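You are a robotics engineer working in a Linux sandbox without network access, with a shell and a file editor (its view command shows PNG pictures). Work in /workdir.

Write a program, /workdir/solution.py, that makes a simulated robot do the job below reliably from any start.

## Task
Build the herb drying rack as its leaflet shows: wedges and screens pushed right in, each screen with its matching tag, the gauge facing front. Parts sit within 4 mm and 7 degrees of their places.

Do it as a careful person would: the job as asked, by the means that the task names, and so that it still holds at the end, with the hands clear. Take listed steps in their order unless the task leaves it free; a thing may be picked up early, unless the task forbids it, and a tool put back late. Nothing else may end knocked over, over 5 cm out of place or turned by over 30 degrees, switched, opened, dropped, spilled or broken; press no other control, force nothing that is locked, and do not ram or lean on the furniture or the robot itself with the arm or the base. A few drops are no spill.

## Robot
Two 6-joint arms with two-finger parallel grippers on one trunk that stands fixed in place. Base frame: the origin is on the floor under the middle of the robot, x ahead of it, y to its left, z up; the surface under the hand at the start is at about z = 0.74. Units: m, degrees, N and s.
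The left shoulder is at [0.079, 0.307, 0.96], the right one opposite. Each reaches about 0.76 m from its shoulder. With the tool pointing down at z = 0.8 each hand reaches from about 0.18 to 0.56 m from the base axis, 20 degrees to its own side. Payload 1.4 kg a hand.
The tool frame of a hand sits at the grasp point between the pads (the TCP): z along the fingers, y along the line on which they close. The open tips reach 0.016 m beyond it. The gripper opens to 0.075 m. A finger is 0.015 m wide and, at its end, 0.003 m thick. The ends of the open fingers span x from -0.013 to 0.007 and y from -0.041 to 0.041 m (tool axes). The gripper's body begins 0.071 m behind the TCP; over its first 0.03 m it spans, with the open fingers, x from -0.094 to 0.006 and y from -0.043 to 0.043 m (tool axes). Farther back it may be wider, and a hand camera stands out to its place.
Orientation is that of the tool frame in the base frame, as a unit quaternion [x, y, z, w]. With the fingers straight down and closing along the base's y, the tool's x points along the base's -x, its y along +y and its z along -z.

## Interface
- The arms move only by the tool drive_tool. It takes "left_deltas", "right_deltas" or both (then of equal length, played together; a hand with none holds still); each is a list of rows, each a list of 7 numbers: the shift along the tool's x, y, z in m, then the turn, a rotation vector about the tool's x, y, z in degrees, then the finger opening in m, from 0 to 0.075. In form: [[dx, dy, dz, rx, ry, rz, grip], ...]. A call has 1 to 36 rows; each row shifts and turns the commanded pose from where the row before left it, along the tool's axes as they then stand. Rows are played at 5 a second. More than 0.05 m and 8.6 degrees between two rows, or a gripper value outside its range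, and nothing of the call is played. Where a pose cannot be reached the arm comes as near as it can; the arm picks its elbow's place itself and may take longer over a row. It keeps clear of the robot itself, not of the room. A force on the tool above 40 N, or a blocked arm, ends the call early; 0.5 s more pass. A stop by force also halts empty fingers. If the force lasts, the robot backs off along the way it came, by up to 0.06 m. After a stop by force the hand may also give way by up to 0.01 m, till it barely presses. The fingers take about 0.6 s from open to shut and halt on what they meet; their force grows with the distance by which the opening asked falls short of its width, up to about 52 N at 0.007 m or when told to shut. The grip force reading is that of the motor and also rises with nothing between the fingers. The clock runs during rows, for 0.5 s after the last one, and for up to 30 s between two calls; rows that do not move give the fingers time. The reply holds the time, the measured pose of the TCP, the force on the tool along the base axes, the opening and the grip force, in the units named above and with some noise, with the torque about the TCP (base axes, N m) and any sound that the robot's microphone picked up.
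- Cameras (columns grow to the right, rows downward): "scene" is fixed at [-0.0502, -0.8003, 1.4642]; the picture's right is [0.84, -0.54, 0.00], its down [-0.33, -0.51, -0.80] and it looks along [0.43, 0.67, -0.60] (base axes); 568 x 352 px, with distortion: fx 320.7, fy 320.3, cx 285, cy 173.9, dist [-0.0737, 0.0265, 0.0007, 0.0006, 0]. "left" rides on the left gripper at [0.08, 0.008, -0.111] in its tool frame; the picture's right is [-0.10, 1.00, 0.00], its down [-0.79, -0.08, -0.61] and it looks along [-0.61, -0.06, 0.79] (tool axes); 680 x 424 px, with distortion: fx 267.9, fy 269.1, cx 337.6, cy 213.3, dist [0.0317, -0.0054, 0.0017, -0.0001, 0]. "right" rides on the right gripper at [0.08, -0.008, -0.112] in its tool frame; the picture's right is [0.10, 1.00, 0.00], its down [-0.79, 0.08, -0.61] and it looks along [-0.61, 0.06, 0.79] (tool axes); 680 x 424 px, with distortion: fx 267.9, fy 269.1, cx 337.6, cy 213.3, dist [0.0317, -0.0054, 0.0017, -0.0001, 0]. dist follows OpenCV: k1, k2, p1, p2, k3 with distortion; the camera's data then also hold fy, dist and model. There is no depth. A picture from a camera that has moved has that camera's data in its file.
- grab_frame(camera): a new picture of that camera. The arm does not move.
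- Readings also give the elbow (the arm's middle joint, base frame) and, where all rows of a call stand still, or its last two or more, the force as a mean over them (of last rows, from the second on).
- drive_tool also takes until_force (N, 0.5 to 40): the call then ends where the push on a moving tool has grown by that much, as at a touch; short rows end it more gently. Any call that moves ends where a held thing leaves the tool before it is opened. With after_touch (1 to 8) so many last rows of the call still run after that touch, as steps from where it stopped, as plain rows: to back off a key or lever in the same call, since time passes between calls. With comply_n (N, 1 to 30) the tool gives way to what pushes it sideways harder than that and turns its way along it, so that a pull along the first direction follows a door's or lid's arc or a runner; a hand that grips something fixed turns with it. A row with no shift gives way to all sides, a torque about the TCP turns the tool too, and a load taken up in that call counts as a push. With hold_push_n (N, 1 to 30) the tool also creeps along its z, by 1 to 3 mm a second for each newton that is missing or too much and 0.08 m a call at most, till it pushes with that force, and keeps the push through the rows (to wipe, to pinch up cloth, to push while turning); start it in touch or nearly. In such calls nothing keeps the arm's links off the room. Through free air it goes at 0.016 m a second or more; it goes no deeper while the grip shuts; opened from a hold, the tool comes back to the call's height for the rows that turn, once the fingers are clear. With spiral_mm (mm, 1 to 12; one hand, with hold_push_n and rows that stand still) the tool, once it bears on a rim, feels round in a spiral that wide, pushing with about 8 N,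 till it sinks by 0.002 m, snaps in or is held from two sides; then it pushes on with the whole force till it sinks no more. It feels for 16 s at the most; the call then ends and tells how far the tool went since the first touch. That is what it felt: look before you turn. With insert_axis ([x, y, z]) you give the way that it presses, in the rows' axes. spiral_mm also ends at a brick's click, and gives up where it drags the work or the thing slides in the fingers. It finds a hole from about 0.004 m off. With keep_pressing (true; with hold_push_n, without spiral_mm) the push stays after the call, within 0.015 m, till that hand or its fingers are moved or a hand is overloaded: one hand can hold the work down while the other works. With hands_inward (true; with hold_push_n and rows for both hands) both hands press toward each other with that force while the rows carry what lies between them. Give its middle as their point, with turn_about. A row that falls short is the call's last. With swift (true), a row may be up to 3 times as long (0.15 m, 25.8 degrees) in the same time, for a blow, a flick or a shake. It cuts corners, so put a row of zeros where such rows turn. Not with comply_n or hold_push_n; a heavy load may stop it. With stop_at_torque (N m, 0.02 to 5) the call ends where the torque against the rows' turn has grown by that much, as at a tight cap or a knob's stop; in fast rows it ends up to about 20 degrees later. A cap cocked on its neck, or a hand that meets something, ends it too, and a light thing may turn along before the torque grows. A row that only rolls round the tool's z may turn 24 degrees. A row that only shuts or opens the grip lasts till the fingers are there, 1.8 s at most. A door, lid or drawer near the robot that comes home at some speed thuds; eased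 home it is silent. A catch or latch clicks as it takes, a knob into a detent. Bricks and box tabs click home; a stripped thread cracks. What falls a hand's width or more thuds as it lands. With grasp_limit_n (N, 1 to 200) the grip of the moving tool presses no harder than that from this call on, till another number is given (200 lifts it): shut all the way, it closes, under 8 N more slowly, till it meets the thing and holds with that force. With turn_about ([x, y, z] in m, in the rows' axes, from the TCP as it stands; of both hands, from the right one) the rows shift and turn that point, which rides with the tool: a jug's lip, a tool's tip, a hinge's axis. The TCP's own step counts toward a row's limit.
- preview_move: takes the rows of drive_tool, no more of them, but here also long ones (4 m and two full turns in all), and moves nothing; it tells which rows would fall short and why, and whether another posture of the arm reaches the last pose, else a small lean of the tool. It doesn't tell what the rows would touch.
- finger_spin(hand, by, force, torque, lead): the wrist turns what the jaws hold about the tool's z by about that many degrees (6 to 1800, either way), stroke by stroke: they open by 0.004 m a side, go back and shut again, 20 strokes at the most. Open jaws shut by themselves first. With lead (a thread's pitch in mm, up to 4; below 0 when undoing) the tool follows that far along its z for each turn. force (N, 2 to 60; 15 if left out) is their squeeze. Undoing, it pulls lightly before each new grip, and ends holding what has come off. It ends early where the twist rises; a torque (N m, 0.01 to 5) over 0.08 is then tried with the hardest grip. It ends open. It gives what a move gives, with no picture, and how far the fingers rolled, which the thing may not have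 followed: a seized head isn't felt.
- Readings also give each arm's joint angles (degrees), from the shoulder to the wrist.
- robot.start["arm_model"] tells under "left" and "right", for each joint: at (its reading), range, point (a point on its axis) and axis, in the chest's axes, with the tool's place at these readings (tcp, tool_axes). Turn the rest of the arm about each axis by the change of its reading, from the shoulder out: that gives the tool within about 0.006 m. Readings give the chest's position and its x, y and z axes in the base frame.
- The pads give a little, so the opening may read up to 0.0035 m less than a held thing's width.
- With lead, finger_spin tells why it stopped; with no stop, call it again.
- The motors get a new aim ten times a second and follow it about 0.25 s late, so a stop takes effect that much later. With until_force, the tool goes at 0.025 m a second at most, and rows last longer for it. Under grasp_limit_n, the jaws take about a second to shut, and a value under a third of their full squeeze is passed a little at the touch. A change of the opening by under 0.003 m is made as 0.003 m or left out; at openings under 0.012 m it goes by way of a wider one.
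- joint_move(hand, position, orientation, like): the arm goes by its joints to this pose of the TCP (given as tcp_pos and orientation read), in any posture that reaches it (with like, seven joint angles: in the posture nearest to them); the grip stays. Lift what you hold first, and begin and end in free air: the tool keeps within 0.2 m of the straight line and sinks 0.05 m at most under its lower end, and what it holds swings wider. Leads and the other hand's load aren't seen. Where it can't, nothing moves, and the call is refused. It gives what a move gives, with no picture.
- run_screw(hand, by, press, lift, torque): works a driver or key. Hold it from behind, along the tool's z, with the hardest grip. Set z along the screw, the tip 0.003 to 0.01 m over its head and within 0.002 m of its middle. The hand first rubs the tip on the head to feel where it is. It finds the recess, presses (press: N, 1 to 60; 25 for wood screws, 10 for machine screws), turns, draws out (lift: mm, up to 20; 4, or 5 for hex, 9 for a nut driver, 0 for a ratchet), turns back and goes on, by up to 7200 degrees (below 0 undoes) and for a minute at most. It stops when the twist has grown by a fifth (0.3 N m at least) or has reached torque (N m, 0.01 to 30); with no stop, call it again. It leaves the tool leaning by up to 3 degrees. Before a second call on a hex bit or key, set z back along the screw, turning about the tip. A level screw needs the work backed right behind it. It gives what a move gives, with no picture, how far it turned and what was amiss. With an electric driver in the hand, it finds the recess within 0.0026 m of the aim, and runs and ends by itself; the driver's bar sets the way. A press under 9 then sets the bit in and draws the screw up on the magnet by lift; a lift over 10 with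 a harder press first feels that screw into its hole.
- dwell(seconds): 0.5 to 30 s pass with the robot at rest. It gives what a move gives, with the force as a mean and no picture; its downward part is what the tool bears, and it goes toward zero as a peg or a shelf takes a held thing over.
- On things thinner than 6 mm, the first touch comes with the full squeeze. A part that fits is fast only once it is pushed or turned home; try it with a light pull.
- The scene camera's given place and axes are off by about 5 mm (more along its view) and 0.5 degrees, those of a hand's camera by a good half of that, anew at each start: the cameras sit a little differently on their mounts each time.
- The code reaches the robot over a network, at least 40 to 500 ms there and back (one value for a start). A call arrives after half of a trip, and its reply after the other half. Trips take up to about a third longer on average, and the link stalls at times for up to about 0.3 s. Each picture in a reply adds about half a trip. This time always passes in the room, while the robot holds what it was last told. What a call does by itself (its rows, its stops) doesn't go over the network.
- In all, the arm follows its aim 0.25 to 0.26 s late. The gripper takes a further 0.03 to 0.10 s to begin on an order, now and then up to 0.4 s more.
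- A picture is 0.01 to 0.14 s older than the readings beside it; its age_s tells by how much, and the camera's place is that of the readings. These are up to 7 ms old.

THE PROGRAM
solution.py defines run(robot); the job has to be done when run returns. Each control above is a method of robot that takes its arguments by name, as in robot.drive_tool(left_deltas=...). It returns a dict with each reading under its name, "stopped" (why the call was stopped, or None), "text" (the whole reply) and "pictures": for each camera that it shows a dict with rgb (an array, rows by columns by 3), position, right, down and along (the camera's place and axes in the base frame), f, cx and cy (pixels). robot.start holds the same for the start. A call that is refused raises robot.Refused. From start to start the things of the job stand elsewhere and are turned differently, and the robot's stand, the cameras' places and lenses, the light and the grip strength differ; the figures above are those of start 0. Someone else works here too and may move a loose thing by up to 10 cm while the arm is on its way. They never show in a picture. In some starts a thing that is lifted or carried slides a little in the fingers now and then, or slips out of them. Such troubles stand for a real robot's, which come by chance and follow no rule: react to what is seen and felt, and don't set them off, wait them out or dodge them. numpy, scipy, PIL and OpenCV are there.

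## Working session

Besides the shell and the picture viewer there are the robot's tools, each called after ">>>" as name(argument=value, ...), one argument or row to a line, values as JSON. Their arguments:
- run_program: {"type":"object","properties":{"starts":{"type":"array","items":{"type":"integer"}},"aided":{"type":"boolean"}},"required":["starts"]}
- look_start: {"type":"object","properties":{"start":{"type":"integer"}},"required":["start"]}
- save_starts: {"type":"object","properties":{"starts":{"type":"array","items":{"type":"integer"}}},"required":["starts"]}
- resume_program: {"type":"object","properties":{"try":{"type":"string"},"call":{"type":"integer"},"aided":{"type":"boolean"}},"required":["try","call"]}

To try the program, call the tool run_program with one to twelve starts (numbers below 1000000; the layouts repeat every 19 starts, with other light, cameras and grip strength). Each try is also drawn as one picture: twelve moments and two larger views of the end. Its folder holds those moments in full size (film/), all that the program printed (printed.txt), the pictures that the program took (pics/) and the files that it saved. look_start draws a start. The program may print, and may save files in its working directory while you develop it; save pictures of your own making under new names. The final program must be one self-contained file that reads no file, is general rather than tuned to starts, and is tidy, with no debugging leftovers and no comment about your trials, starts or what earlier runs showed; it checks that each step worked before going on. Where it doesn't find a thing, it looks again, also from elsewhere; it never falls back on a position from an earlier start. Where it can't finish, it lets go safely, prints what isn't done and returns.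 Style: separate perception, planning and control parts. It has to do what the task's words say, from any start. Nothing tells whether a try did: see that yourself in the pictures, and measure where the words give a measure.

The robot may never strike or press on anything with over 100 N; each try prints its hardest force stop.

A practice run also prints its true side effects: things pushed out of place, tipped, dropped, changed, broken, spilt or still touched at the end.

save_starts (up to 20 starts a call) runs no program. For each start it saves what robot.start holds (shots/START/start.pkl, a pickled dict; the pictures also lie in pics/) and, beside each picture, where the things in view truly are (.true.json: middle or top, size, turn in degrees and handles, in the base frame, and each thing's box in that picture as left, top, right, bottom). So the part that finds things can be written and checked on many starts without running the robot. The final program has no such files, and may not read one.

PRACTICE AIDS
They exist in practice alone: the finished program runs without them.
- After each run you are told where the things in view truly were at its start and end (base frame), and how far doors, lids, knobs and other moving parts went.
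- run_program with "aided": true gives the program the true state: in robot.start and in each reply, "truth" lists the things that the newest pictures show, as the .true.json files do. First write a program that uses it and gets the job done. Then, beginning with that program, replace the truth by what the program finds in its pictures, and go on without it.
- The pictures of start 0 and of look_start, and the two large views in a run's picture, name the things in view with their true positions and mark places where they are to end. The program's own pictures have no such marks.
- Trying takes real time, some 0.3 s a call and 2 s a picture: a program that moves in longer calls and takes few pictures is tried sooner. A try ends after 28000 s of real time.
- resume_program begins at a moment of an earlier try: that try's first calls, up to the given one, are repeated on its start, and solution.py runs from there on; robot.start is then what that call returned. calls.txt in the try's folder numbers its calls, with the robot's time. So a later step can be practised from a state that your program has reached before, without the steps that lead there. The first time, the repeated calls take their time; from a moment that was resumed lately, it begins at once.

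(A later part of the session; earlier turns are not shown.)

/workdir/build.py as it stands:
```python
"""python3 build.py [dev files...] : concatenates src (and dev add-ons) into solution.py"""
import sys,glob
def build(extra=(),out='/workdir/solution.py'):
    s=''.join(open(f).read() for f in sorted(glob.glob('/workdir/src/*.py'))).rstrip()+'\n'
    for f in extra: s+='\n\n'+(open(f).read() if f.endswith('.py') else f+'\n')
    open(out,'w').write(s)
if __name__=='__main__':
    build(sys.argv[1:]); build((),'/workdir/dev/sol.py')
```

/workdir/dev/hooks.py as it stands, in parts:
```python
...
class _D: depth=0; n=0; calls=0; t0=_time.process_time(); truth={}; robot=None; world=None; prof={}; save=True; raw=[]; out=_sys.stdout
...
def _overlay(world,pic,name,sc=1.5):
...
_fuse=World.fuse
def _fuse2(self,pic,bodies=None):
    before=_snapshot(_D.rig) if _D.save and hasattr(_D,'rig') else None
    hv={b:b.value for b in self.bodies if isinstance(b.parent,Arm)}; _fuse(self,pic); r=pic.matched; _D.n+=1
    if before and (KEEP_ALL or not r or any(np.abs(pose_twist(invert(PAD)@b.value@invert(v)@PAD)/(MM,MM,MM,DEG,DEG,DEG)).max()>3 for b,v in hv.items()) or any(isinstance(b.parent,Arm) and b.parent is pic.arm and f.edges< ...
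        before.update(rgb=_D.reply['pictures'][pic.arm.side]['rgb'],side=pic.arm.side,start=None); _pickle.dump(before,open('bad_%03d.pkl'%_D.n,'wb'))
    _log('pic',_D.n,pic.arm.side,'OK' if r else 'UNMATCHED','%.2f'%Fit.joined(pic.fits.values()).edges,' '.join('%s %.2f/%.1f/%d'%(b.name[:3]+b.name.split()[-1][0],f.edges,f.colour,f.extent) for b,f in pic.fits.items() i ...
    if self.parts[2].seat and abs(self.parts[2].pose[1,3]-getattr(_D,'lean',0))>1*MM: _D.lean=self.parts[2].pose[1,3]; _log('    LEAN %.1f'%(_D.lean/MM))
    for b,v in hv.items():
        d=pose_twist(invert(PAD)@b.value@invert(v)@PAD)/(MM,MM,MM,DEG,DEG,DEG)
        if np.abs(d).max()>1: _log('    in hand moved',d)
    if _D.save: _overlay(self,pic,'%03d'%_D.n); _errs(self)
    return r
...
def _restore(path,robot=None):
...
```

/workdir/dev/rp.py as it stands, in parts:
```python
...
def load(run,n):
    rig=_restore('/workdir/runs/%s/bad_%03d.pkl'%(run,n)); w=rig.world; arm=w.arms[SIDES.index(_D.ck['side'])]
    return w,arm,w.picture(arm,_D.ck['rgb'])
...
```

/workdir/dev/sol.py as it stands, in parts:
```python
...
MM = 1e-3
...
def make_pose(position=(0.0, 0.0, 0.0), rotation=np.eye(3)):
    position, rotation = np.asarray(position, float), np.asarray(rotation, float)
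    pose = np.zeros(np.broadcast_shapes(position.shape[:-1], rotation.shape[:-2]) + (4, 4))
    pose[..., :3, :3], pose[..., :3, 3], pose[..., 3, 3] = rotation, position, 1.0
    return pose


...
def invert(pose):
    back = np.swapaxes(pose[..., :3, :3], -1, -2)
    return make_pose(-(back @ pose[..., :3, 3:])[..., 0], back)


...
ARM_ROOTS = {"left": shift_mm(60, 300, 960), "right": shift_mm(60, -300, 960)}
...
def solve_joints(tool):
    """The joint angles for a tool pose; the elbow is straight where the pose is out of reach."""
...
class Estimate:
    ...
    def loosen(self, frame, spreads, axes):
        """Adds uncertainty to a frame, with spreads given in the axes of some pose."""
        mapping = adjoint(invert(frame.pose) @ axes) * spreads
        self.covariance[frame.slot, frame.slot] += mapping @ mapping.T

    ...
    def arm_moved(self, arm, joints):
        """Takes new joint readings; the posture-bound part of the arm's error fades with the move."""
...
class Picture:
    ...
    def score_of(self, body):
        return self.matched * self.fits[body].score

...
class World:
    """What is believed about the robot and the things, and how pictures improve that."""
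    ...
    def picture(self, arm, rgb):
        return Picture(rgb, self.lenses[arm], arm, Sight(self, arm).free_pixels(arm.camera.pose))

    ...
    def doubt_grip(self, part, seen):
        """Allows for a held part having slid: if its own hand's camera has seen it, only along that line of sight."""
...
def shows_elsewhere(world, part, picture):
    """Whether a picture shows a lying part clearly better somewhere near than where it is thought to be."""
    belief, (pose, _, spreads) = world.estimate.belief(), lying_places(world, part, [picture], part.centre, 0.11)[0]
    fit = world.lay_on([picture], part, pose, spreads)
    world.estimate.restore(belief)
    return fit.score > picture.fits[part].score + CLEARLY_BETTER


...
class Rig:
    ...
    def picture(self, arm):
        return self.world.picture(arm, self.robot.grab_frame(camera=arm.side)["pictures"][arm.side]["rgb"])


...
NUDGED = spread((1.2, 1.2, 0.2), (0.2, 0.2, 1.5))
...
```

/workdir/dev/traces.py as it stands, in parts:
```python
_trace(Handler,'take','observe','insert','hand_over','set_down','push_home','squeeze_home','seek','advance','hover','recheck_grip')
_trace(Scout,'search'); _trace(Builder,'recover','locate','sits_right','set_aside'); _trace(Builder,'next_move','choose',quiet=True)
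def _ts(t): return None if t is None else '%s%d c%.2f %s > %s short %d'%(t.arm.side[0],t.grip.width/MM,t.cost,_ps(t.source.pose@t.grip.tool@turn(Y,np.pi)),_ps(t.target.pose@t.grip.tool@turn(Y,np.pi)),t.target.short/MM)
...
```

```bash
cd /workdir; cat src/25_parts.py; grep -n "def tag_shape" -A28 src/20_shapes.py; cat src/46_find.py
```

```text
@dataclass
class Pinch:
    """A pair of faces to hold: their normal and distance, spots between them, as x, y, z and cost,
    and whether the very tips of the fingers will do."""
    normal: np.ndarray
    width: float
    spots: list
    by_tips: bool = False


@dataclass(eq=False)
class Kind:
    """What is common to parts of one sort."""
    name: str
    shape: Shape
    pinches: list
    weight: float = 0.0                 # newtons
    way: np.ndarray = None              # in which it goes in, in its own axes
    depth: float = 0.0                  # from the mouth of its seat to the end
    tips: list = None                   # its points that have to find the way in
    rises: tuple = ((0, 0),)            # millimetres from the end, and by how many it is carried above its way there
    shortfalls: tuple = (0.0,)          # how far from the end it may be let go, to be pushed home later
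    leans: tuple = (0.0,)               # angles about y at which it may be put in, to right itself
    symmetries: tuple = (np.eye(4),)
    slack: float = 0.0                  # how far it may slide down in the fingers, unseen by their camera
    level: bool = False                 # whether it has to stay the right way up
    clamp: object = None                # what the fingers close on to squeeze it home

    @property
    def slides(self):
        """Whether it goes in level, so that its weight doesn't keep it home."""
        return self.way[2] == 0

    def offset(self, distance):
        """Where it is, in its seat's axes, on the way in at a distance from the end."""
        return np.interp(distance, *np.transpose(self.rises) * MM) * Z - distance * self.way


def frame_kind():
    spots = [(side * x, 0, z, cost) for side in (1, -1)
             for x, z, cost in ((42, 168, 0.1), (25, 171, 0.05), (42, 152, 0.1), (42, 114, 0.1))]
    pinches = [Pinch(Y, 8, spots + [(0, 0, 171, 0), (0, 0, 186, 0.1)]), Pinch(X, 30, [(0, 0, 196, 0.5)])]
    pinches += [Pinch(X, 16, [(side * 42, 0, z, 0.4) for side in (1, -1) for z in (80, 118)])]
    return Kind("side frame", frame_shape(), pinches, 0.8, -Z, 18 * MM, [(-35, 0, -18), (35, 0, -18)], slack=24 * MM)


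def bar_kind():
    pinches = [Pinch(X, 48, [(0, y, z, abs(y) / 300) for y in range(-84, 85, 28) for z in (4, 8, 12)]),
               Pinch(Z, 16, [(x, y, 8, 0.2 + abs(y) / 300) for x in (-15, 15) for y in (-40, 0, 40)])]
    return Kind("top bar", bar_shape(), pinches, 0.8, -Z, 35 * MM, [(0, -FRAME_OFFSET, 0), (0, FRAME_OFFSET, 0)],
                symmetries=(np.eye(4), turn(Z, np.pi)), level=True)


def wedge_kind():
    pinches = [Pinch(X, 13, [(-12, y, z, 0) for y in (-4, 0, 4) for z in (15, 18, 20)]),
               Pinch(Y, 14, [(x, 0, z, 0) for x in (-12, -15) for z in (6, 12, 18)]),
               Pinch(Z, 24, [(-12, y, 12, 0.1) for y in (-4, 0, 4)]),
               Pinch(X, 13, [(-12, 0, z, 0) for z in (23, 25.5, 28)], True),
               Pinch(Y, 14, [(-12, 0, z, 0) for z in (20.5, 23, 25.5, 28)], True)]
    head_and_tenon = Shape([block((-32, 16), 14, (9, 19)), block((-32, 32), 8, (0, 8.5))])
    clamp = Kind("wedge and tenon", head_and_tenon, [Pinch(X, 48, [(-8, y, z, 0) for y in (-3, 0, 3) for z in (12, 14, 16)])])
    return Kind("wedge", wedge_shape(), pinches, 0.05, X, 24 * MM, [(17, 0, 4), (-5, 0, 4)],
                ((19, 0), (26, 0.8), (31, 5)), (19 * MM,), clamp=clamp)


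def screen_kind(herb):
    pinches = [Pinch(Y, 14.6, [(x, 0, z, cost) for x, cost in ((-51, 0), (-56, 0.03), (-61, 0.12)) for z in (8, 10, 12)]),
               Pinch(Y, 26, [(-50, 44, 10, 0.5)]), Pinch(X, 6, [(-37, side * 73, 10, 1.5) for side in (1, -1)])]
    return Kind(herb + " screen", screen_shape(herb), pinches, 0.6, X, 101 * MM, [(67, -66, 0), (67, 66, 0)],
                ((25, 0), (60, 4)), (0.0, 25 * MM), level=True)


def tag_kind(herb):
    pinches = [Pinch(Y, 36, [(0, 0, 20, 0), (0, 0, 23, 0.05)]),
               Pinch(X, 4, [(0, y, 21, abs(y) / 200) for y in (-11, 0, 11)]),
               Pinch(Y, 36, [(side * x, 0, z, 0) for side in (1, -1) for x in (4.5, 5.5, 6.5, 7.5) for z in (19, 23)], True)]
    return Kind(herb + " tag", tag_shape(herb), pinches, 0.03, -Z, 12 * MM, [(0, -6, 0), (0, 6, 0)], leans=(0.0, -5 * DEG, 5 * DEG))


def gauge_kind():
    pinches = [Pinch(Y, 44, [(0, 0, 40, 0)]), Pinch(X, 14, [(0, 0, 40, 0), (0, 0, 52, 0.05), (0, 12, 44, 0.1), (0, -12, 44, 0.1)])]
    pinches += [Pinch(turn(X, angle * DEG)[:3, 1], 44, [(0, 0, 40, 0.4)]) for angle in (-45, -30, -15, 15, 30, 45)]
    return Kind("gauge", gauge_shape(), pinches, 0.4, -Z, 13 * MM, [(0, -5, 0), (0, 5, 0)])


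@dataclass(eq=False)
class Seat:
    """A part's place in the rack: its pose on the base, the seats of the parts that hold it, the part
    once it is there, whether that was seen to be right, how often it was put right or sought in vain, and
    the grips that came to nothing."""
    name: str
    kind: Kind
    nominal: np.ndarray
    holders: tuple = ()
    part: object = None
    done: bool = False
    corrections: int = 0
    vain_searches: int = 0
    failed_grips: tuple = ()


def leaflet_seats():
    """The seats in the order of the leaflet's steps."""
    frame, wedge = frame_kind(), wedge_kind()
    frames = (Seat("right frame", frame, shift_mm(0, -FRAME_OFFSET, BASE_TOP)),
              Seat("left frame", frame, shift_mm(0, FRAME_OFFSET, BASE_TOP) @ turn(Z, np.pi)))
    bar = Seat("top bar", bar_kind(), shift_mm(z=BAR_UNDERSIDE), frames)
    seats = [*frames, bar]
    for side, seat in zip(("right", "left"), frames):
        pinned = seat.nominal @ shift_mm(0, -1.5, BAR_TOP - BASE_TOP) @ turn(Z, -np.pi / 2)
        seats.append(Seat(side + " wedge", wedge, pinned, (seat,)))
    for level, herb in enumerate(HERBS):
        screen = Seat(herb + " screen", screen_kind(herb), shift_mm(-16, 0, FIRST_RUNNER + level * RUNNER_PITCH), frames)
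        seats += [screen, Seat(herb + " tag", tag_kind(herb), screen.nominal @ shift_mm(-48.7, 44, 4), (screen,))]
    return [*seats, Seat("gauge", gauge_kind(), shift_mm(z=BAR_TOP - 13), (bar,))]


# Where the board's own holders keep parts, as far as they do.
HOLDER_POSES = {
    "side frame": [shift_mm(90, 337, 22), shift_mm(90, 393, 22) @ turn(Z, np.pi)],
    "nettle tag": [shift_mm(-115, 334, 5)], "calendula tag": [shift_mm(-115, 396, 5)],
    "lavender tag": [shift_mm(-45, 334, 5)], "chamomile tag": [shift_mm(-45, 396, 5)],
    "gauge": [shift_mm(80, -395, 5) @ turn(Z, quarter * np.pi / 2) for quarter in range(4)],
}


242:def tag_shape(herb):
243-    """A tag: its face looks along -x."""
244-    return Shape([block(4, 36, (12, 28), herb), block(3.9, 12, (0, 12), herb)], spacing=1.5)
245-
246-
247-def gauge_shape():
248-    """The gauge: its dial looks along -x."""
249-    middle, radius, depth = 40, 22, 14
250-    angles = np.arange(0, 360, 5) * DEG
251-    spokes = np.column_stack([0 * angles, np.cos(angles), np.sin(angles)])
252-    tangents = np.cross(X, spokes)
253-    arcs = np.arange(len(angles)) // 9
254-    edges = [Samples((middle * Z + x * X + r * spokes) * MM, out * spokes + np.sign(x) * X, tangents, 1000 * number + arcs)
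255-             for number, (x, r, out) in enumerate(((-6.8, 21.8, 1), (6.8, 21.8, 1), (-7.1, 19.4, 0)), 1)]
256-    faces = []
257-    for side in (-1, 1):
258-        hub = np.array([side * depth / 2, 0, middle]) * MM
259-        discs = np.vstack([hub + r * MM * spokes[::step] for r, step in ((5, 9), (10, 4), (15, 3))])
260-        normals = np.tile(side * X, (len(discs), 1))
261-        faces.append(Samples(discs, normals, normals, np.full(len(discs), "dial" if side < 0 else "brass")))
262-    faces.append(Samples((middle * Z + radius * spokes) * MM, spokes, spokes, np.full(len(spokes), "brass")))
263-    bulk = [block(depth, 2 * radius * np.cos(a), about(middle, 2 * radius * np.sin(a)))
264-            for a in np.array([15, 30, 45, 60, 75]) * DEG]
265-    return Shape([block(10, 10, (0, 13), "brass"), block(12, 20, (13, 20.5), "brass")],
266-                 spacing=1.5, bulk=bulk, round_edges=edges, round_faces=faces)
267-
268-
# ==================================================================================================
# Perception: finding parts that lie about
# ==================================================================================================

TABLE_LEVEL = -BOARD_THICKNESS * MM
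WORK_AREA = np.array([[-260, -600], [260, 520]]) * MM
LYING_FLAT = spread((2, 2, 0.15), (0.2, 0.2, 3))
LYING_ASKEW = spread(2, 4)
IN_HOLDER = spread((0.8, 0.8, 0.4), (0.3, 0.3, 1))
PICTURES_PER_POSE = 4


class Ground:
    """The heights of all that a loose part could lie on, as far as it begins below a ceiling.  Outlines
    are drawn a little too narrow, or else generously."""
    CELL = 2 * MM

    def __init__(self, world, part, ceiling=0.0, generous=False):
        self.origin = WORK_AREA[0] - 0.15
        self.heights = np.full(((WORK_AREA[1] + 0.15 - self.origin) / self.CELL).astype(int), TABLE_LEVEL, np.float32)
        solids = [transform(body.pose, box_corners(box)) for body in world.bodies for box in body.shape.boxes
                  if body.known and body is not part and not body.held]
        for corners in sorted(solids, key=lambda corners: corners[:, 2].max()):
            if corners[:, 2].min() < max(ceiling, 30 * MM):
                outline = np.rint((corners[:, :2] - self.origin) / self.CELL).astype(np.int32)[:, ::-1]
                cv2.fillConvexPoly(self.heights, cv2.convexHull(outline), float(corners[:, 2].max()))
        self.heights = cv2.dilate(self.heights, np.ones((7, 7))) if generous else cv2.erode(self.heights, np.ones((3, 3)))

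    def under(self, points):
        cells = np.clip(np.rint((points[..., :2] - self.origin) / self.CELL).astype(int), 0, np.array(self.heights.shape) - 1)
        return self.heights[cells[..., 0], cells[..., 1]]

    def dropped(self, points, poses):
        """The poses, raised or lowered till one of some points on them touches."""
        points = applied(poses[:, :3], np.pad(points, ((0, 0), (0, 1)), constant_values=1))
        return shifted(poses, (self.under(points) - points[..., 2]).max(-1)[..., None] * Z)


def area_grid(spacing):
    return np.stack(np.meshgrid(*(np.arange(low, high, spacing) for low, high in WORK_AREA.T)), -1).reshape(-1, 2)


def near_board(world, places):
    return (np.abs(places) < world.board.shape.bounds[0, 3:5] + 40 * MM).all(1)


def colour_map(shape, pictures, places, ground):
    """How much some pictures show a shape's paints over places on the ground."""
    levels = [place_of(pose, shape.mass_centre)[2] for pose, _ in shape.rests]
    results, paints = [], np.unique(shape.sketch[1][0].labels)
    for level in (min(levels), min(max(levels), 30 * MM)):
        points = np.column_stack([places, ground.under(places) + level])
        totals, counts = np.zeros(len(places)), np.ones(len(places))
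        for picture in pictures:
            local = transform(invert(picture.pose), points)
            totals += np.max([picture.paint_evidence(paint, local, 2, shape.small) for paint in paints], 0)
            counts += picture.shows(points)
        results.append(totals / counts)
    return np.max(results, 0)


def view_scores(shape, poses, pictures, sigma):
    """How well a shape at many poses explains the pictures that show each pose best."""
    centres = place_of(poses, shape.centre)
    weights = np.array([p.shows(centres) * np.minimum(0.25 / length(centres - p.pose[:3, 3]), 1) ** 2 for p in pictures])
    weights[weights < np.sort(weights, 0)[-min(len(pictures), PICTURES_PER_POSE)]] = 0
    scores = np.zeros(len(poses))
    for picture, weight in zip(pictures, weights):
        if weight.any():
            scores[weight > 0] += weight[weight > 0] * match_scores(shape, poses[weight > 0], picture, sigma)
    return scores / (weights.sum(0) + 0.35)


def lying_places(world, part, pictures, near=None, reach=0.15):
    """Poses in which a part might lie, best first, each with its score and the spread to give it.
    The search covers the whole work area, or the reach around and below a point.  A part that has gone
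    missing may have fallen, and so lie in more ways than one that was laid out."""
    shape, rng, fallen = part.shape, world.rng, part.lost_at is not None
    ground = Ground(world, part, 0.0 if near is None else near[2])
    twins = np.array([other.centre for other in world.parts if other.kind is part.kind and other.known]).reshape(-1, 3)
    ways = [(pose, steady) for pose, steady in shape.rests if pose[2, 2] > 0.99 or fallen or not part.kind.level]
    rests, supports = np.array([pose for pose, _ in ways]), shape.probes[:90]
    likelihoods = np.array([steady + 20 * DEG * shape.small + 40 * DEG * (pose[2, 2] > 0.99) for pose, steady in ways])
    large, places = not shape.small, area_grid(5 * MM)
    if near is not None:
        places = places[np.argsort(length(places - near[:2]))[:int(np.pi * (reach / (5 * MM)) ** 2)]]
    odds = np.exp((4 if large else 6) * colour_map(shape, pictures, places, ground))
    odds *= np.where(ground.under(places) > 1 * MM, 0.7 if fallen else 0.1, 1) * np.where(near_board(world, places), 1, 0.2)
    count = min(16000, 3000 + 7000 * fallen + 12 * len(places)) if large else min(30000, 16000 + 6 * len(places))
    samples = np.column_stack([places[rng.choice(len(places), count, p=odds / odds.sum())] + rng.normal(0, 3 * MM, (count, 2)),
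                               rng.normal(0, DEG, (count, 2)) * rng.choice([0, 0, 4, 10 * fallen] if large else [0, 0, 18], (count, 1)),
                               rng.uniform(-np.pi, np.pi, count),
                               rng.choice(len(rests), count, p=likelihoods / likelihoods.sum())])

    def poses_of(rows, lean=1):
        upright = turn(Z, rows[:, 4]) @ rests[np.rint(rows[:, 5]).astype(int)]
        leaning = turn(X, lean * rows[:, 2]) @ turn(Y, lean * rows[:, 3]) @ upright
        return ground.dropped(supports, shifted(leaning, np.pad(rows[:, :2], ((0, 0), (0, 1)))))

    def score(rows, sigma):
        poses = poses_of(rows)
        raised = place_of(poses, shape.mass_centre)[:, 2] - rests[np.rint(rows[:, 5]).astype(int), 2] @ [*shape.mass_centre, 1]
        taken = (length((place_of(poses, shape.centre)[:, None] - twins) * (1, 1, 0.5)) < 22 * MM).any(1)
        return (view_scores(shape, poses, pictures, sigma) - taken - (0.04 if fallen else 0.12) * (raised > 6 * MM)
                - 0.08 * length(rows[:, 2:4]))

    widths = np.array([15 * MM, 15 * MM, 2 * DEG, 2 * DEG, 12 * DEG, 1e-6] if large else
                      [7 * MM, 7 * MM, 6 * DEG, 6 * DEG, 25 * DEG, 1e-6])
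    sigmas = [8, 8, 8, 4, 4, 4, 2, 2, 2, 2] if large else [4, 4, 2, 2, 2, 2, 1, 1, 1, 1]
    rows, scores = climb_peaks(score, samples, widths, sigmas, rng, 10 + count // 600)
    result = []
    for pose, flat, value in zip(poses_of(rows), poses_of(rows, 0), scores):
        under = ground.under(transform(flat, shape.mass_centre + 8 * MM * sphere_directions(12)))
        shift, lean = gap_between(pose, flat)
        level = np.ptp(under) < 1 * MM and shift < 6 * MM and lean < (1.5 if fallen and large else 8) * DEG
        result.append((flat, value, LYING_FLAT) if level else (pose, value, LYING_ASKEW))
    for pose in HOLDER_POSES.get(part.name, ()):
        if near is None or length(pose[:2, 3] - near[:2]) < reach:
            result.append((pose, view_scores(shape, pose[None], pictures, 2)[0] + 0.1, IN_HOLDER))
    return sorted(result, key=lambda place: -place[1])


def distinct_places(places, count, distance, angle=np.pi):
    """The first few places of a list that differ from each other by a distance or an angle."""
    result = []
    for place in places:
        gaps = [gap_between(place[0], other[0]) for other in result]
        if len(result) < count and all(shift > distance or turned > angle for shift, turned in gaps):
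            result.append(place)
    return result


def shows_elsewhere(world, part, picture):
    """Whether a picture shows a lying part clearly better somewhere near than where it is thought to be."""
    belief, (pose, _, spreads) = world.estimate.belief(), lying_places(world, part, [picture], part.centre, 0.11)[0]
    fit = world.lay_on([picture], part, pose, spreads)
    world.estimate.restore(belief)
    return fit.score > picture.fits[part].score + CLEARLY_BETTER


def best_place(world, part, close, others, near):
    """Lays a part where it best explains some close pictures of the ground near a point; returns that fit."""
    part.known = False
    places = distinct_places(lying_places(world, part, close + others, near, 35 * MM), 4, 4 * MM, 12 * DEG)
    scores = [world.lay_on(close, part, pose, spreads).score + 0.3 * score for pose, score, spreads in places]
    pose, _, spreads = places[np.argmax(scores)]
    return world.lay_on(close, part, pose, spreads)
```

```bash
cd /workdir; export OMP_NUM_THREADS=1 OPENBLAS_NUM_THREADS=1
sed -i 's/def _fuse2(self,pic,bodies=None):/def _fuse2(self,pic,grip_unknown=False):/; s/; _fuse(self,pic); r=pic.matched/; _fuse(self,pic,grip_unknown); r=pic.matched/' dev/hooks.py
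sed -i "s/,'hover','recheck_grip')/,'hover')/; s/_trace(Scout,'search');/_trace(Scout,'search','find_in_hand'); _trace(None,'shows_elsewhere');/" dev/traces.py
./db; python3 build.py; ls runs/045_start100/*.pkl | head -80; ./lb 045_start100 | head -60
```

```text
CK=None;STEPS=14;pass
imports
runs/045_start100/bad_040.pkl
runs/045_start100/bad_041.pkl
runs/045_start100/bad_042.pkl
runs/045_start100/bad_043.pkl
runs/045_start100/bad_045.pkl
runs/045_start100/bad_046.pkl
runs/045_start100/bad_049.pkl
runs/045_start100/bad_053.pkl
runs/045_start100/bad_056.pkl
runs/045_start100/bad_057.pkl
runs/045_start100/bad_059.pkl
runs/045_start100/bad_060.pkl
runs/045_start100/bad_063.pkl
runs/045_start100/bad_064.pkl
runs/045_start100/bad_066.pkl
runs/045_start100/bad_067.pkl
runs/045_start100/bad_070.pkl
runs/045_start100/bad_071.pkl
runs/045_start100/bad_074.pkl
runs/045_start100/bad_079.pkl
runs/045_start100/bad_102.pkl
runs/045_start100/bad_103.pkl
runs/045_start100/bad_105.pkl
runs/045_start100/bad_106.pkl
runs/045_start100/bad_109.pkl
runs/045_start100/bad_110.pkl
runs/045_start100/bad_112.pkl
runs/045_start100/bad_126.pkl
runs/045_start100/bad_127.pkl
runs/045_start100/bad_132.pkl
runs/045_start100/bad_133.pkl
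runs/045_start100/bad_135.pkl
runs/045_start100/bad_136.pkl
runs/045_start100/bad_145.pkl
runs/045_start100/bad_151.pkl
runs/045_start100/bad_154.pkl
runs/045_start100/bad_155.pkl
runs/045_start100/bad_157.pkl
runs/045_start100/bad_161.pkl
runs/045_start100/bad_166.pkl
runs/045_start100/bad_175.pkl
runs/045_start100/bad_176.pkl
runs/045_start100/bad_178.pkl
runs/045_start100/bad_179.pkl
runs/045_start100/bad_182.pkl
runs/045_start100/bad_183.pkl
runs/045_start100/bad_185.pkl
runs/045_start100/bad_186.pkl
runs/045_start100/bad_189.pkl
runs/045_start100/bad_190.pkl
runs/045_start100/bad_192.pkl
runs/045_start100/bad_193.pkl
runs/045_start100/bad_196.pkl
runs/045_start100/bad_197.pkl
runs/045_start100/bad_198.pkl
runs/045_start100/bad_199.pkl
runs/045_start100/bad_200.pkl
runs/045_start100/bad_203.pkl
runs/045_start100/bad_204.pkl
runs/045_start100/bad_206.pkl
runs/045_start100/bad_207.pkl
runs/045_start100/bad_210.pkl
runs/045_start100/bad_211.pkl
runs/045_start100/bad_213.pkl
runs/045_start100/bad_214.pkl
runs/045_start100/bad_217.pkl
runs/045_start100/bad_218.pkl
runs/045_start100/bad_220.pkl
runs/045_start100/bad_221.pkl
runs/045_start100/bad_224.pkl
runs/045_start100/bad_226.pkl
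runs/045_start100/bad_227.pkl
runs/045_start100/bad_228.pkl
runs/045_start100/bad_229.pkl
runs/045_start100/bad_230.pkl
runs/045_start100/bad_231.pkl
runs/045_start100/bad_232.pkl
runs/045_start100/bad_233.pkl
runs/045_start100/ck_00_c44.pkl
runs/045_start100/ck_01_c85.pkl
c44 ==== STEP right frame
c44 plan side frame l8 c0.18 (78 336 192|-156 -89 157) > (63 -72 196|-0 -90 0)
c44 plan side frame l8 c2.08 (41 392 176|-0 -45 0) > (-135 249 190|-109 -52 49)
c78 stir err [-0.6 0.1 0.3] rem 0.3/18 side [-1. 0.3 0. -1. 0.3 -0.2]
c85 SEATED right frame off (-0.0 -0.1 0.1|-0.3 -0.2 -0.0)
c85 ==== STEP left frame
c85 plan side frame l8 c0.15 (79 392 198|-0 -60 0) > (65 72 201|0 -59 -0)
c99 ERR side [0. 2.8 2.5] tilt 0/1
c111 stir err [-0.7 0. -1.4] rem 13.6/18 side [-0.5 0.5 0. -0.5 0.6 -0. ]
c114 stir err [-0.3 0.1 -0.4] rem -0.4/18 side [-0.2 0.4 0. -0.2 0.6 -0. ]
c122 SEATED left frame off (-0.7 -0.2 -0.5|-0.2 0.2 0.2)
c122 ==== STEP top bar
c122 plan top bar r48 c2.64 (-11 -330 21|-0 -24 0) > (-210 -51 309|31 -25 0)
c125 ERR top b [70.9 -1.7 0.1] tilt 0/0
c132 ERR top b [69.7 -1.3 -3.8] tilt 3/0
c133 ERR top b [69.5 -1.3 -3.8] tilt 3/0
c136 ERR top b [58.7 36.6 0.8] tilt 0/4
c137 ERR top b [58.9 36.6 0.7] tilt 0/4
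c140 ERR top b [59. 36.4 0.8] tilt 0/3
c148 ERR top b [59.1 36.2 0.9] tilt 0/1
c149 ERR top b [59.1 36.3 0.9] tilt 0/1
c152 ERR top b [ 0.8 67.4 1.8] tilt 1/1
c155 ERR top b [ 1.2 65.6 0.5] tilt 1/1
c168 stir err [ 0.6 -1.1 3.2] rem 36.0/35 side [ 0.8 -1.1 -1.1 0.4 -1.1 0. ]
c169 stir err [0.5 1.1 3. ] rem 36.2/35 side [ 0. 0.7 -1.8 0.1 0.7 -0. ]
c172 ERR top b [-0.4 78. -0.4] tilt 1/1
c174 ERR top b [-0.5 78. -0.2] tilt 1/1
c176 ERR top b [-0.8 77.7 -0.2] tilt 1/1
c178 ERR top b [-0.9 77.8 -0.2] tilt 1/1
c178 !!  top bar has shifted in the fingers
c181 ERR top b [-1.4 88.3 -0.4] tilt 1/1
c182 DRIFT right [ 3.6 -10.6 6.3] aim [ 0.8 25.8 -1.2 31. 3.1 8.1] is [-0.1 25.2 -1.4 30.5 1.9 8.7] (541.8 -277.9 928.0|171.1 33.6 171.5)
c183 SEATED right frame off (-0.3 0.1 0.3|-0.4 0.2 -0.4)
c185 SEATED left frame off (-0.3 0.4 -0.6|-0.1 0.1 0.4)
c185 plan top bar l16 c3.91 (58 15 250|-123 1 90) > (-150 23 289|-167 0 90)
c187 ERR top b [60. 66.4 -0. ] tilt 0/1
c188 ERR top b [60. 66.5 -0. ] tilt 0/0
c191 ERR top b [59.9 66.6 -0. ] tilt 0/0
c202 settle FAILED err [-4.9 3.7 1.1] 
c203 !!  right hand doesn't get to its place
c206 ERR top b [59.7 66.2 -0.5] tilt 2/2
c207 ERR top b [59.7 66.2 -0.4] tilt 2/2
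c209 SEATED right frame off (-0.2 -0.2 -0.3|-0.3 0.2 -0.3)
c211 SEATED left frame off (-0.4 -0.1 -0.8|-0.2 -0.0 0.2)
c211 plan top bar l16 c3.98 (-151 24 277|-167 -0 89) > (-60 92 290|-178 0 90)
c215 ERR top b [71.6 54.5 2. ] tilt 1/1
c216 ERR top b [71.6 54.5 2. ] tilt 1/1
c218 ERR top b [71.6 54.5 2. ] tilt 1/1
c229 settle FAILED err [ 8.5 -6.3 0.7] 
c230 !!  right hand doesn't get to its place
c234 ERR top b [71.8 53.7 0.3] tilt 1/1
c235 ERR top b [71.9 53.7 0.3] tilt 1/1
c237 SEATED right frame off (0.1 -0.1 0.2|-0.2 0.2 -0.3)
c239 SEATED left frame off (-0.7 -0.4 -0.1|-0.3 0.2 0.2)
c239 plan top bar l16 c4.27 (-61 93 293|-178 1 90) > (-109 100 335|-158 0 90)
c241 ERR top b [49.2 74.9 0.1] tilt 0/1
c242 ERR top b [49.3 74.9 0.2] tilt 0/1
c244 ERR top b [48.8 75.2 -0.6] tilt 1/2
c250 !!  fingers did not close on the top bar
c257 ERR top b [46.5 75.2 1.1] tilt 1/1
```

```bash
cd /workdir; export OMP_NUM_THREADS=1 OPENBLAS_NUM_THREADS=1; ./lg 045_start100 122 210 | head -90
```

```text
c122 pic 38 left OK 0.76 sidf 0.64/0.9/3087
c122 SEATED left frame off (-0.7 -0.2 -0.5|-0.2 0.2 0.2) nominal (-0.7 -0.2 -0.5|-0.2 0.2 0.2)
c122 ==== STEP top bar
c122 plan top bar r48 c2.64 (-11.8 -330.2 21.8|-0.1 -24.9 0.1) > (-210.6 -51.9 309.8|31.9 -25.0 0) short 0
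c122 take top bar
c125 pic 39 right OK 0.82 topb 0.49/0.3/833
c125 ERR top b [70.9 -1.7 0.1] tilt 0/0
c127 settle err [0.1 -0.4 1.2] f [-2.6, 0, 1.5] 
c129 settle err [0.8 -0.2 0.2] f [-1.8, 1.1, 0.6] 
c130 width 47.2 force 51
c131 settle err [1.2 -0. -3.1] f [-2.3, -0.1, -1.1] 
c132 pic 40 right OK 0.75 topb 0.20/0.7/841
c132 in hand moved [0.7 -0. 0.2 0. 2.9 -0. ]
c132 ERR top b [69.7 -1.3 -3.8] tilt 3/0
c133 pic 41 right OK 0.75 topb 0.21/0.7/848
c133 ERR top b [69.5 -1.3 -3.8] tilt 3/0
c133 hand_over top bar
c135 travel err [2. 1. -0.7] f [0.7, 0.4, -2.0] 
c136 pic 42 right OK 0.51 topb 0.03/0.8/830
c136 ERR top b [58.7 36.6 0.8] tilt 0/4
c137 pic 43 right OK 0.50 topb 0.00/0.8/825
c137 ERR top b [58.9 36.6 0.7] tilt 0/4
c140 pic 44 left OK 0.87 topb 0.18/-0.3/418
c140 ERR top b [59. 36.4 0.8] tilt 0/3
c141 settle err [-0.8 1.2 -0.6] f [-1.2, 1.7, 0] 
c143 settle err [-0.1 -0.1 -0.1] f [-1.0, 0.3, 0.4] 
c144 width 15.8 force 51
c148 pic 45 left OK 0.70 topb 0.17/0.3/846
c148 ERR top b [59.1 36.2 0.9] tilt 0/1
c149 pic 46 left OK 0.70 topb 0.16/0.2/847
c149 ERR top b [59.1 36.3 0.9] tilt 0/1
c149 insert top bar
c151 travel err [-0.9 -1.8 1.3] f [-0.3, -0.9, 0.3] 
c151 observe 
c152 pic 47 left OK 0.79 topb 0.84/0.5/874
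c152 in hand moved [-1. 0.7 1.6 0.9 0. -0.6]
c152 ERR top b [0.8 67.4 1.8] tilt 1/1
c155 pic 48 right OK 0.66 topb 0.40/0.7/848
c155 ERR top b [1.2 65.6 0.5] tilt 1/1
c155 seek 
c157 settle err [-0.1 0.1 -2. ] f [0.8, -0.3, -0.1] rem 40.3/35 side [0.1 -0.1 0. -0.5 -0.1 -0.6]
c166 settle err [0.3 0.7 -0.8] f [-0.5, 0.2, 0.9] rem 36.9/35 side [-0.2 -0.3 -0. -0.6 -0.3 -0.4]
c167 glide err [-0.1 -0. 3.4] f [-0.1, 0.5, 0] rem 35.8/35 side [-0.1 -0.4 -0.6 -0.5 -0.4 -0. ]
c168 stir err [0.6 -1.1 3.2] f [1.7, -1.1, 0.3] rem 36.0/35 side [0.8 -1.1 -1.1 0.4 -1.1 0. ]
c169 stir err [0.5 1.1 3. ] f [-0.4, 0.4, 0.8] rem 36.2/35 side [0. 0.7 -1.8 0.1 0.7 -0. ]
c169 hover 
c171 settle err [-0.4 0. -0. ] f [0.3, -0.3, 0] rem 41.8/35 side [-0.1 1.3 -1.6 0.2 1.3 -0. ]
c171 observe 
c172 pic 49 left OK 0.78 topb 0.85/0.3/527
c172 in hand moved [1.3 -0.1 -0.1 0.8 44.6 0.2]
c172 ERR top b [-0.4 78. -0.4] tilt 1/1
c174 pic 50 right OK 0.55 topb -0.04/0.4/560
c174 ERR top b [-0.5 78. -0.2] tilt 1/1
c176 pic 51 right OK 0.30 topb -0.02/0.1/772
c176 ERR top b [-0.8 77.7 -0.2] tilt 1/1
c178 pic 52 right OK 0.45 sidf 0.19/0.4/198 topb 0.01/-0.2/785
c178 ERR top b [-0.9 77.8 -0.2] tilt 1/1
c178 !! Setback the top bar has shifted in the fingers
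c178 recover 
c180 recheck_grip top bar
c181 pic 53 left OK 0.77 topb 0.85/0.4/716
c181 in hand moved [8.5 -0.3 -7.5 -0.1 -3.6 0.1]
c181 ERR top b [-1.4 88.3 -0.4] tilt 1/1
c181 sits_right side frame
c182 DRIFT right [3.6 -10.6 6.3] aim [0.8 25.8 -1.2 31. 3.1 8.1] is [-0.1 25.2 -1.4 30.5 1.9 8.7] (541.8 -277.9 928.0|171.1 33.6 171.5)
c183 pic 54 right OK 0.83 sidf 0.87/0.8/3355 topb 0.01/0.9/319
c183 SEATED right frame off (-0.3 0.1 0.3|-0.4 0.2 -0.4) nominal (-0.3 0.1 0.3|-0.4 0.2 -0.4)
c183 sits_right side frame
c185 pic 55 right OK 0.72 sidf 0.72/0.8/2902 topb -0.03/0.3/139
c185 SEATED left frame off (-0.3 0.4 -0.6|-0.1 0.1 0.4) nominal (-0.3 0.4 -0.6|-0.1 0.1 0.4)
c185 plan top bar l16 c3.91 (58.8 15.7 250.3|-123.7 1.2 90.6) > (-150.5 23.8 289.4|-167.3 0.8 90.8) short 0
c185 hand_over top bar
c186 travel err [1.4 -1.4 -1.3] f [1.0, -0.1, -0.2] rem 76.8/35 side [-200. 21.5 -0.2 -204.1 21.5 -0.3]
c187 pic 56 left OK 0.92 topb 0.45/0.3/603
c187 ERR top b [60. 66.4 -0. ] tilt 0/1
c188 pic 57 left OK 0.94 topb 0.47/0.3/603
c188 ERR top b [60. 66.5 -0. ] tilt 0/0
c191 pic 58 right OK 0.44 topb -0.09/-0.4/796
c191 ERR top b [59.9 66.6 -0. ] tilt 0/0
c193 settle err [0.3 0. -1.8] f [-0.2, -0.3, -0.6] 
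c202 settle FAILED err [-4.9 3.7 1.1] f [3.2, -1.2, 2.3] 
c203 !! Setback the right hand doesn't get to its place
c203 recover 
c205 recheck_grip top bar
c206 pic 59 left OK 0.93 topb 0.33/0/508
c206 ERR top b [59.7 66.2 -0.5] tilt 2/2
c207 pic 60 left OK 0.92 topb 0.31/0/507
c207 ERR top b [59.7 66.2 -0.4] tilt 2/2
c207 sits_right side frame
c209 pic 61 right OK 0.73 sidf 0.77/0.8/2421 topb 0.12/0.6/97
```

```bash
cd /workdir/dev; export OMP_NUM_THREADS=1 OPENBLAS_NUM_THREADS=1
cat > t57.py <<'E'
import sys; sys.argv=sys.argv[:1]
__name__='x'; exec(open('/workdir/dev/rp.py').read())
import glob,json,time; from PIL import Image
_os.chdir('/workdir/v'); _D.save=False
def raw_picture(w,run,n):
    f=sorted(glob.glob('/workdir/runs/%s/pics/*t.json'%run),key=lambda f:int(_os.path.basename(f).split('_')[0]))[n+1]; j=json.load(open(f)); i=int('right' in f); arm=w.arms[i]
    cam=make_pose(j['position'],Rotation.from_matrix(np.column_stack([j['right'],j['down'],j['along']])).as_matrix())
    _D.mounts=[a.camera.value for a in World(_D.start).arms]
    w.estimate.arm_moved(arm,solve_joints(invert(ARM_ROOTS[arm.side])@cam@invert(_D.mounts[i])))
    return w.picture(arm,np.array(Image.open(f[:-4]+'png').convert('RGB')))
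ims=[]
for run,bad,pics in [('045_start100',43,[44]),('045_start100',46,[47,48]),('045_start100',49,[49,50]),('045_start100',57,[58]),('045_start97',89,[])]:
    w,arm,pic=load(run,bad); p=[p for p in w.parts if p.held][0]
    for n in pics:
        pic=raw_picture(w,run,n)
        if n!=pics[-1]: _fuse(w,pic)
    if pic.arm is p.parent: print('own',run,bad); continue
    c=p.centre; t=time.time(); w.doubt_grip(p,True); _fuse(w,pic,True)
    print(run,bad,pics,(p.centre-c)/MM,pic.fits[p],'%.1fs'%(time.time()-t)); _overlay(w,pic,'s',1); ims.append(cv2.imread('o_s.jpg'))
cv2.imwrite('a.png',np.vstack([np.hstack(ims[:2]),np.hstack(ims[2:4])]))
rig=_restore(glob.glob('/workdir/runs/045_start100/ck_02*')[0]); w=rig.world; p=w.parts[2]
w.estimate.loosen(p,NUDGED,make_pose(p.centre)); w.arms[1].opening=.058; pic=raw_picture(w,'045_start100',39); _fuse(w,pic); t=time.time(); print(pic.fits[p],pic.score_of(p),shows_elsewhere(w,p,pic),time.time()-t,p.known,p.parent)
E
python3 t57.py
```

```text
045_start100 43 [44] [-0. -0.  0.] Fit(edges=np.float64(0.20184516762873153), colour=np.float32(-0.33942306), extent=np.float64(392.72723910228814)) 1.7s
045_start100 46 [47, 48] [ -1.3 -68.2  -1.1] Fit(edges=np.float64(1.2322514473241852), colour=np.float32(0.70317453), extent=np.float64(1063.1497093923833)) 0.8s
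045_start100 49 [49, 50] [  1.2 -67.1   0.1] Fit(edges=np.float64(1.2022802341363028), colour=np.float32(0.69921875), extent=np.float64(1394.7684568232094)) 0.8s
045_start100 57 [58] [-58.5 -67.5   0.6] Fit(edges=np.float64(1.3079045121533628), colour=np.float32(0.77307695), extent=np.float64(1225.9245232495457)) 3.2s
own 045_start97 89
Fit(edges=np.float64(0.4953996337547311), colour=np.float32(0.30701753), extent=np.float64(834.53184845469)) 0.6182066522135743 True 0.22721099853515625 True None
```

View /workdir/v/a.png

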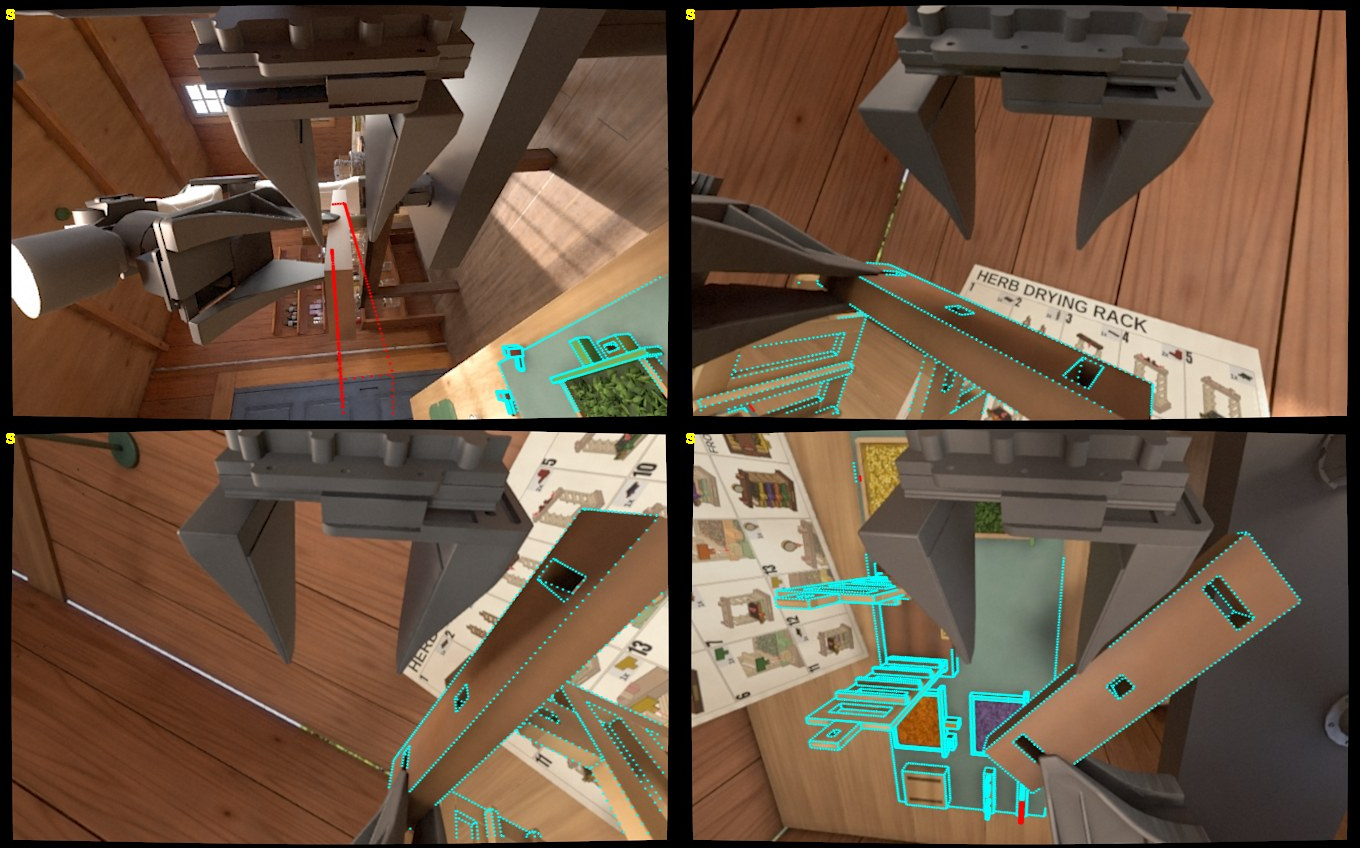

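```bash
cd /workdir; export OMP_NUM_THREADS=1 OPENBLAS_NUM_THREADS=1; ./lb 045_start100 | tail -32 | cut -c1-150 | grep -v ERR | tail -14; ./lb 045_start97 380 | grep -v ERR | head -50 | cut -c1-170; grep -n "PAD_SPOTS\|^PAD\|HAND_OUTLINE =" src/*.py
```

```text
c946 settle FAILED err [-0.7 -0.2 0. ] f None rem -130.0/35 side [-198.4 -285.6 -1.2 -311.1 -231.1 -1.1]
c947 !!  left arm can't reach that far
c950 !! re is no place for the top bar
c952 !! re is no place for the top bar
c956 pic 228 left UNMATCHED -0.09 worb -0.59/-0.4/315 topb 0.71/-0.2/140 nets -0.05/0.5/1478
c957 pic 229 left UNMATCHED -0.14 worb -0.59/-0.4/313 topb 0.71/0.1/138 nets -0.13/-0.1/1461
c957 settle FAILED err [-4.2 -1.9 0.3] f None rem -127.4/35 side [-168.4 -274.4 -0.6 -292.4 -203.4 -5.1]
c958 !!  left arm can't reach that far
c963 settle FAILED err [ 0.1 -1.6 7.4] f None rem -118.4/35 side [-148.6 -283.7 -1.5 -248.5 -243.4 -0.9]
c964 !!  left arm can't reach that far
c969 settle FAILED err [-3.4 -2.1 1.6] f None rem -124.5/35 side [-143.9 -262.6 -0.8 -265.5 -195.7 -1. ]
c970 !!  left arm can't reach that far
c972 !! re is no place for the top bar
c972 ==== END ['right frame'] False
c381 SEATED right frame off (-0.5 -0.5 0.3|-0.1 -0.3 0.0)
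c383 SEATED left frame off (0.2 0.1 0.2|0.2 0.3 -0.1)
c383 plan nettle screen r14 c1.94 (-134 -204 21|0 0 -0) > (-141 -133 21|-35 -0 0)
c402 plan nettle screen l14 c0.70 (-144 -131 19|-35 -25 -0) > (-2 0 67|0 -25 -0)
c441 SEATED nettle screen off (-0.8 -1.5 -0.1|-0.0 0.4 -0.0)
c441 ==== STEP nettle tag
c441 plan nettle tag l4 c1.40 (-114 326 36|-89 -10 -0) > (6 34 83|-90 -10 4)
c454 !!  nettle tag has shifted in the fingers
c460 SEATED nettle screen off (-1.5 -1.5 -0.2|0.1 0.2 -0.1)
c460 plan nettle tag l4 c3.49 (-115 326 59|-89 -9 -0) > (-90 -7 29|-71 -9 2)
c471 search nettle tag
c481 plan nettle tag None
c481 !! Setback no way was found to handle the nettle tag
c484 search nettle tag
c492 plan nettle tag None
c492 !! Setback no way was found to handle the nettle tag
c495 search nettle tag
c503 plan nettle tag None
c503 !! Setback no way was found to handle the nettle tag
c506 search nettle tag
c514 plan nettle tag None
c514 !! Setback no way was found to handle the nettle tag
c517 search nettle tag
c525 plan nettle tag None
c525 !! Setback no way was found to handle the nettle tag
c528 search nettle tag
c536 plan nettle tag None
c536 !! Setback no way was found to handle the nettle tag
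c539 search nettle tag
c547 plan nettle tag None
c547 !! Setback no way was found to handle the nettle tag
c550 search nettle tag
c558 plan nettle tag None
c558 !! Setback no way was found to handle the nettle tag
c561 search nettle tag
c569 plan nettle tag None
c569 !! Setback no way was found to handle the nettle tag
c572 search nettle tag
c580 plan nettle tag None
c580 !! Setback no way was found to handle the nettle tag
c583 search nettle tag
c591 plan nettle tag None
c591 !! Setback no way was found to handle the nettle tag
c594 search nettle tag
c602 plan nettle tag None
c602 !! Setback no way was found to handle the nettle tag
c605 search nettle tag
c613 plan nettle tag None
c613 !! Setback no way was found to handle the nettle tag
c616 search nettle tag
src/30_arm.py:114:PAD_SPOTS = np.array([[-1, 0, 11], [-3, 0, 6], [-5, 0, 1]]) * MM
src/30_arm.py:115:PAD = make_pose(PAD_SPOTS[1])
src/50_space.py:26:HAND_OUTLINE = np.vstack([box_corners(HAND_BODY), both_fingers(finger_corners(FINGER_SECTIONS), 10 * MM)])
src/52_grips.py:9:PAD_POINTS = np.array([(x, 0, z) for z in range(-8, 16, 2) for x in range(6, min(z, 15) - 19, -2)]) * MM
src/52_grips.py:52:    tools = (make_pose(spots[:, :3] * MM)[:, None, None, None] @ turned[:, :, None] @ make_pose(-PAD_SPOTS)).reshape(-1, 4, 4)
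```

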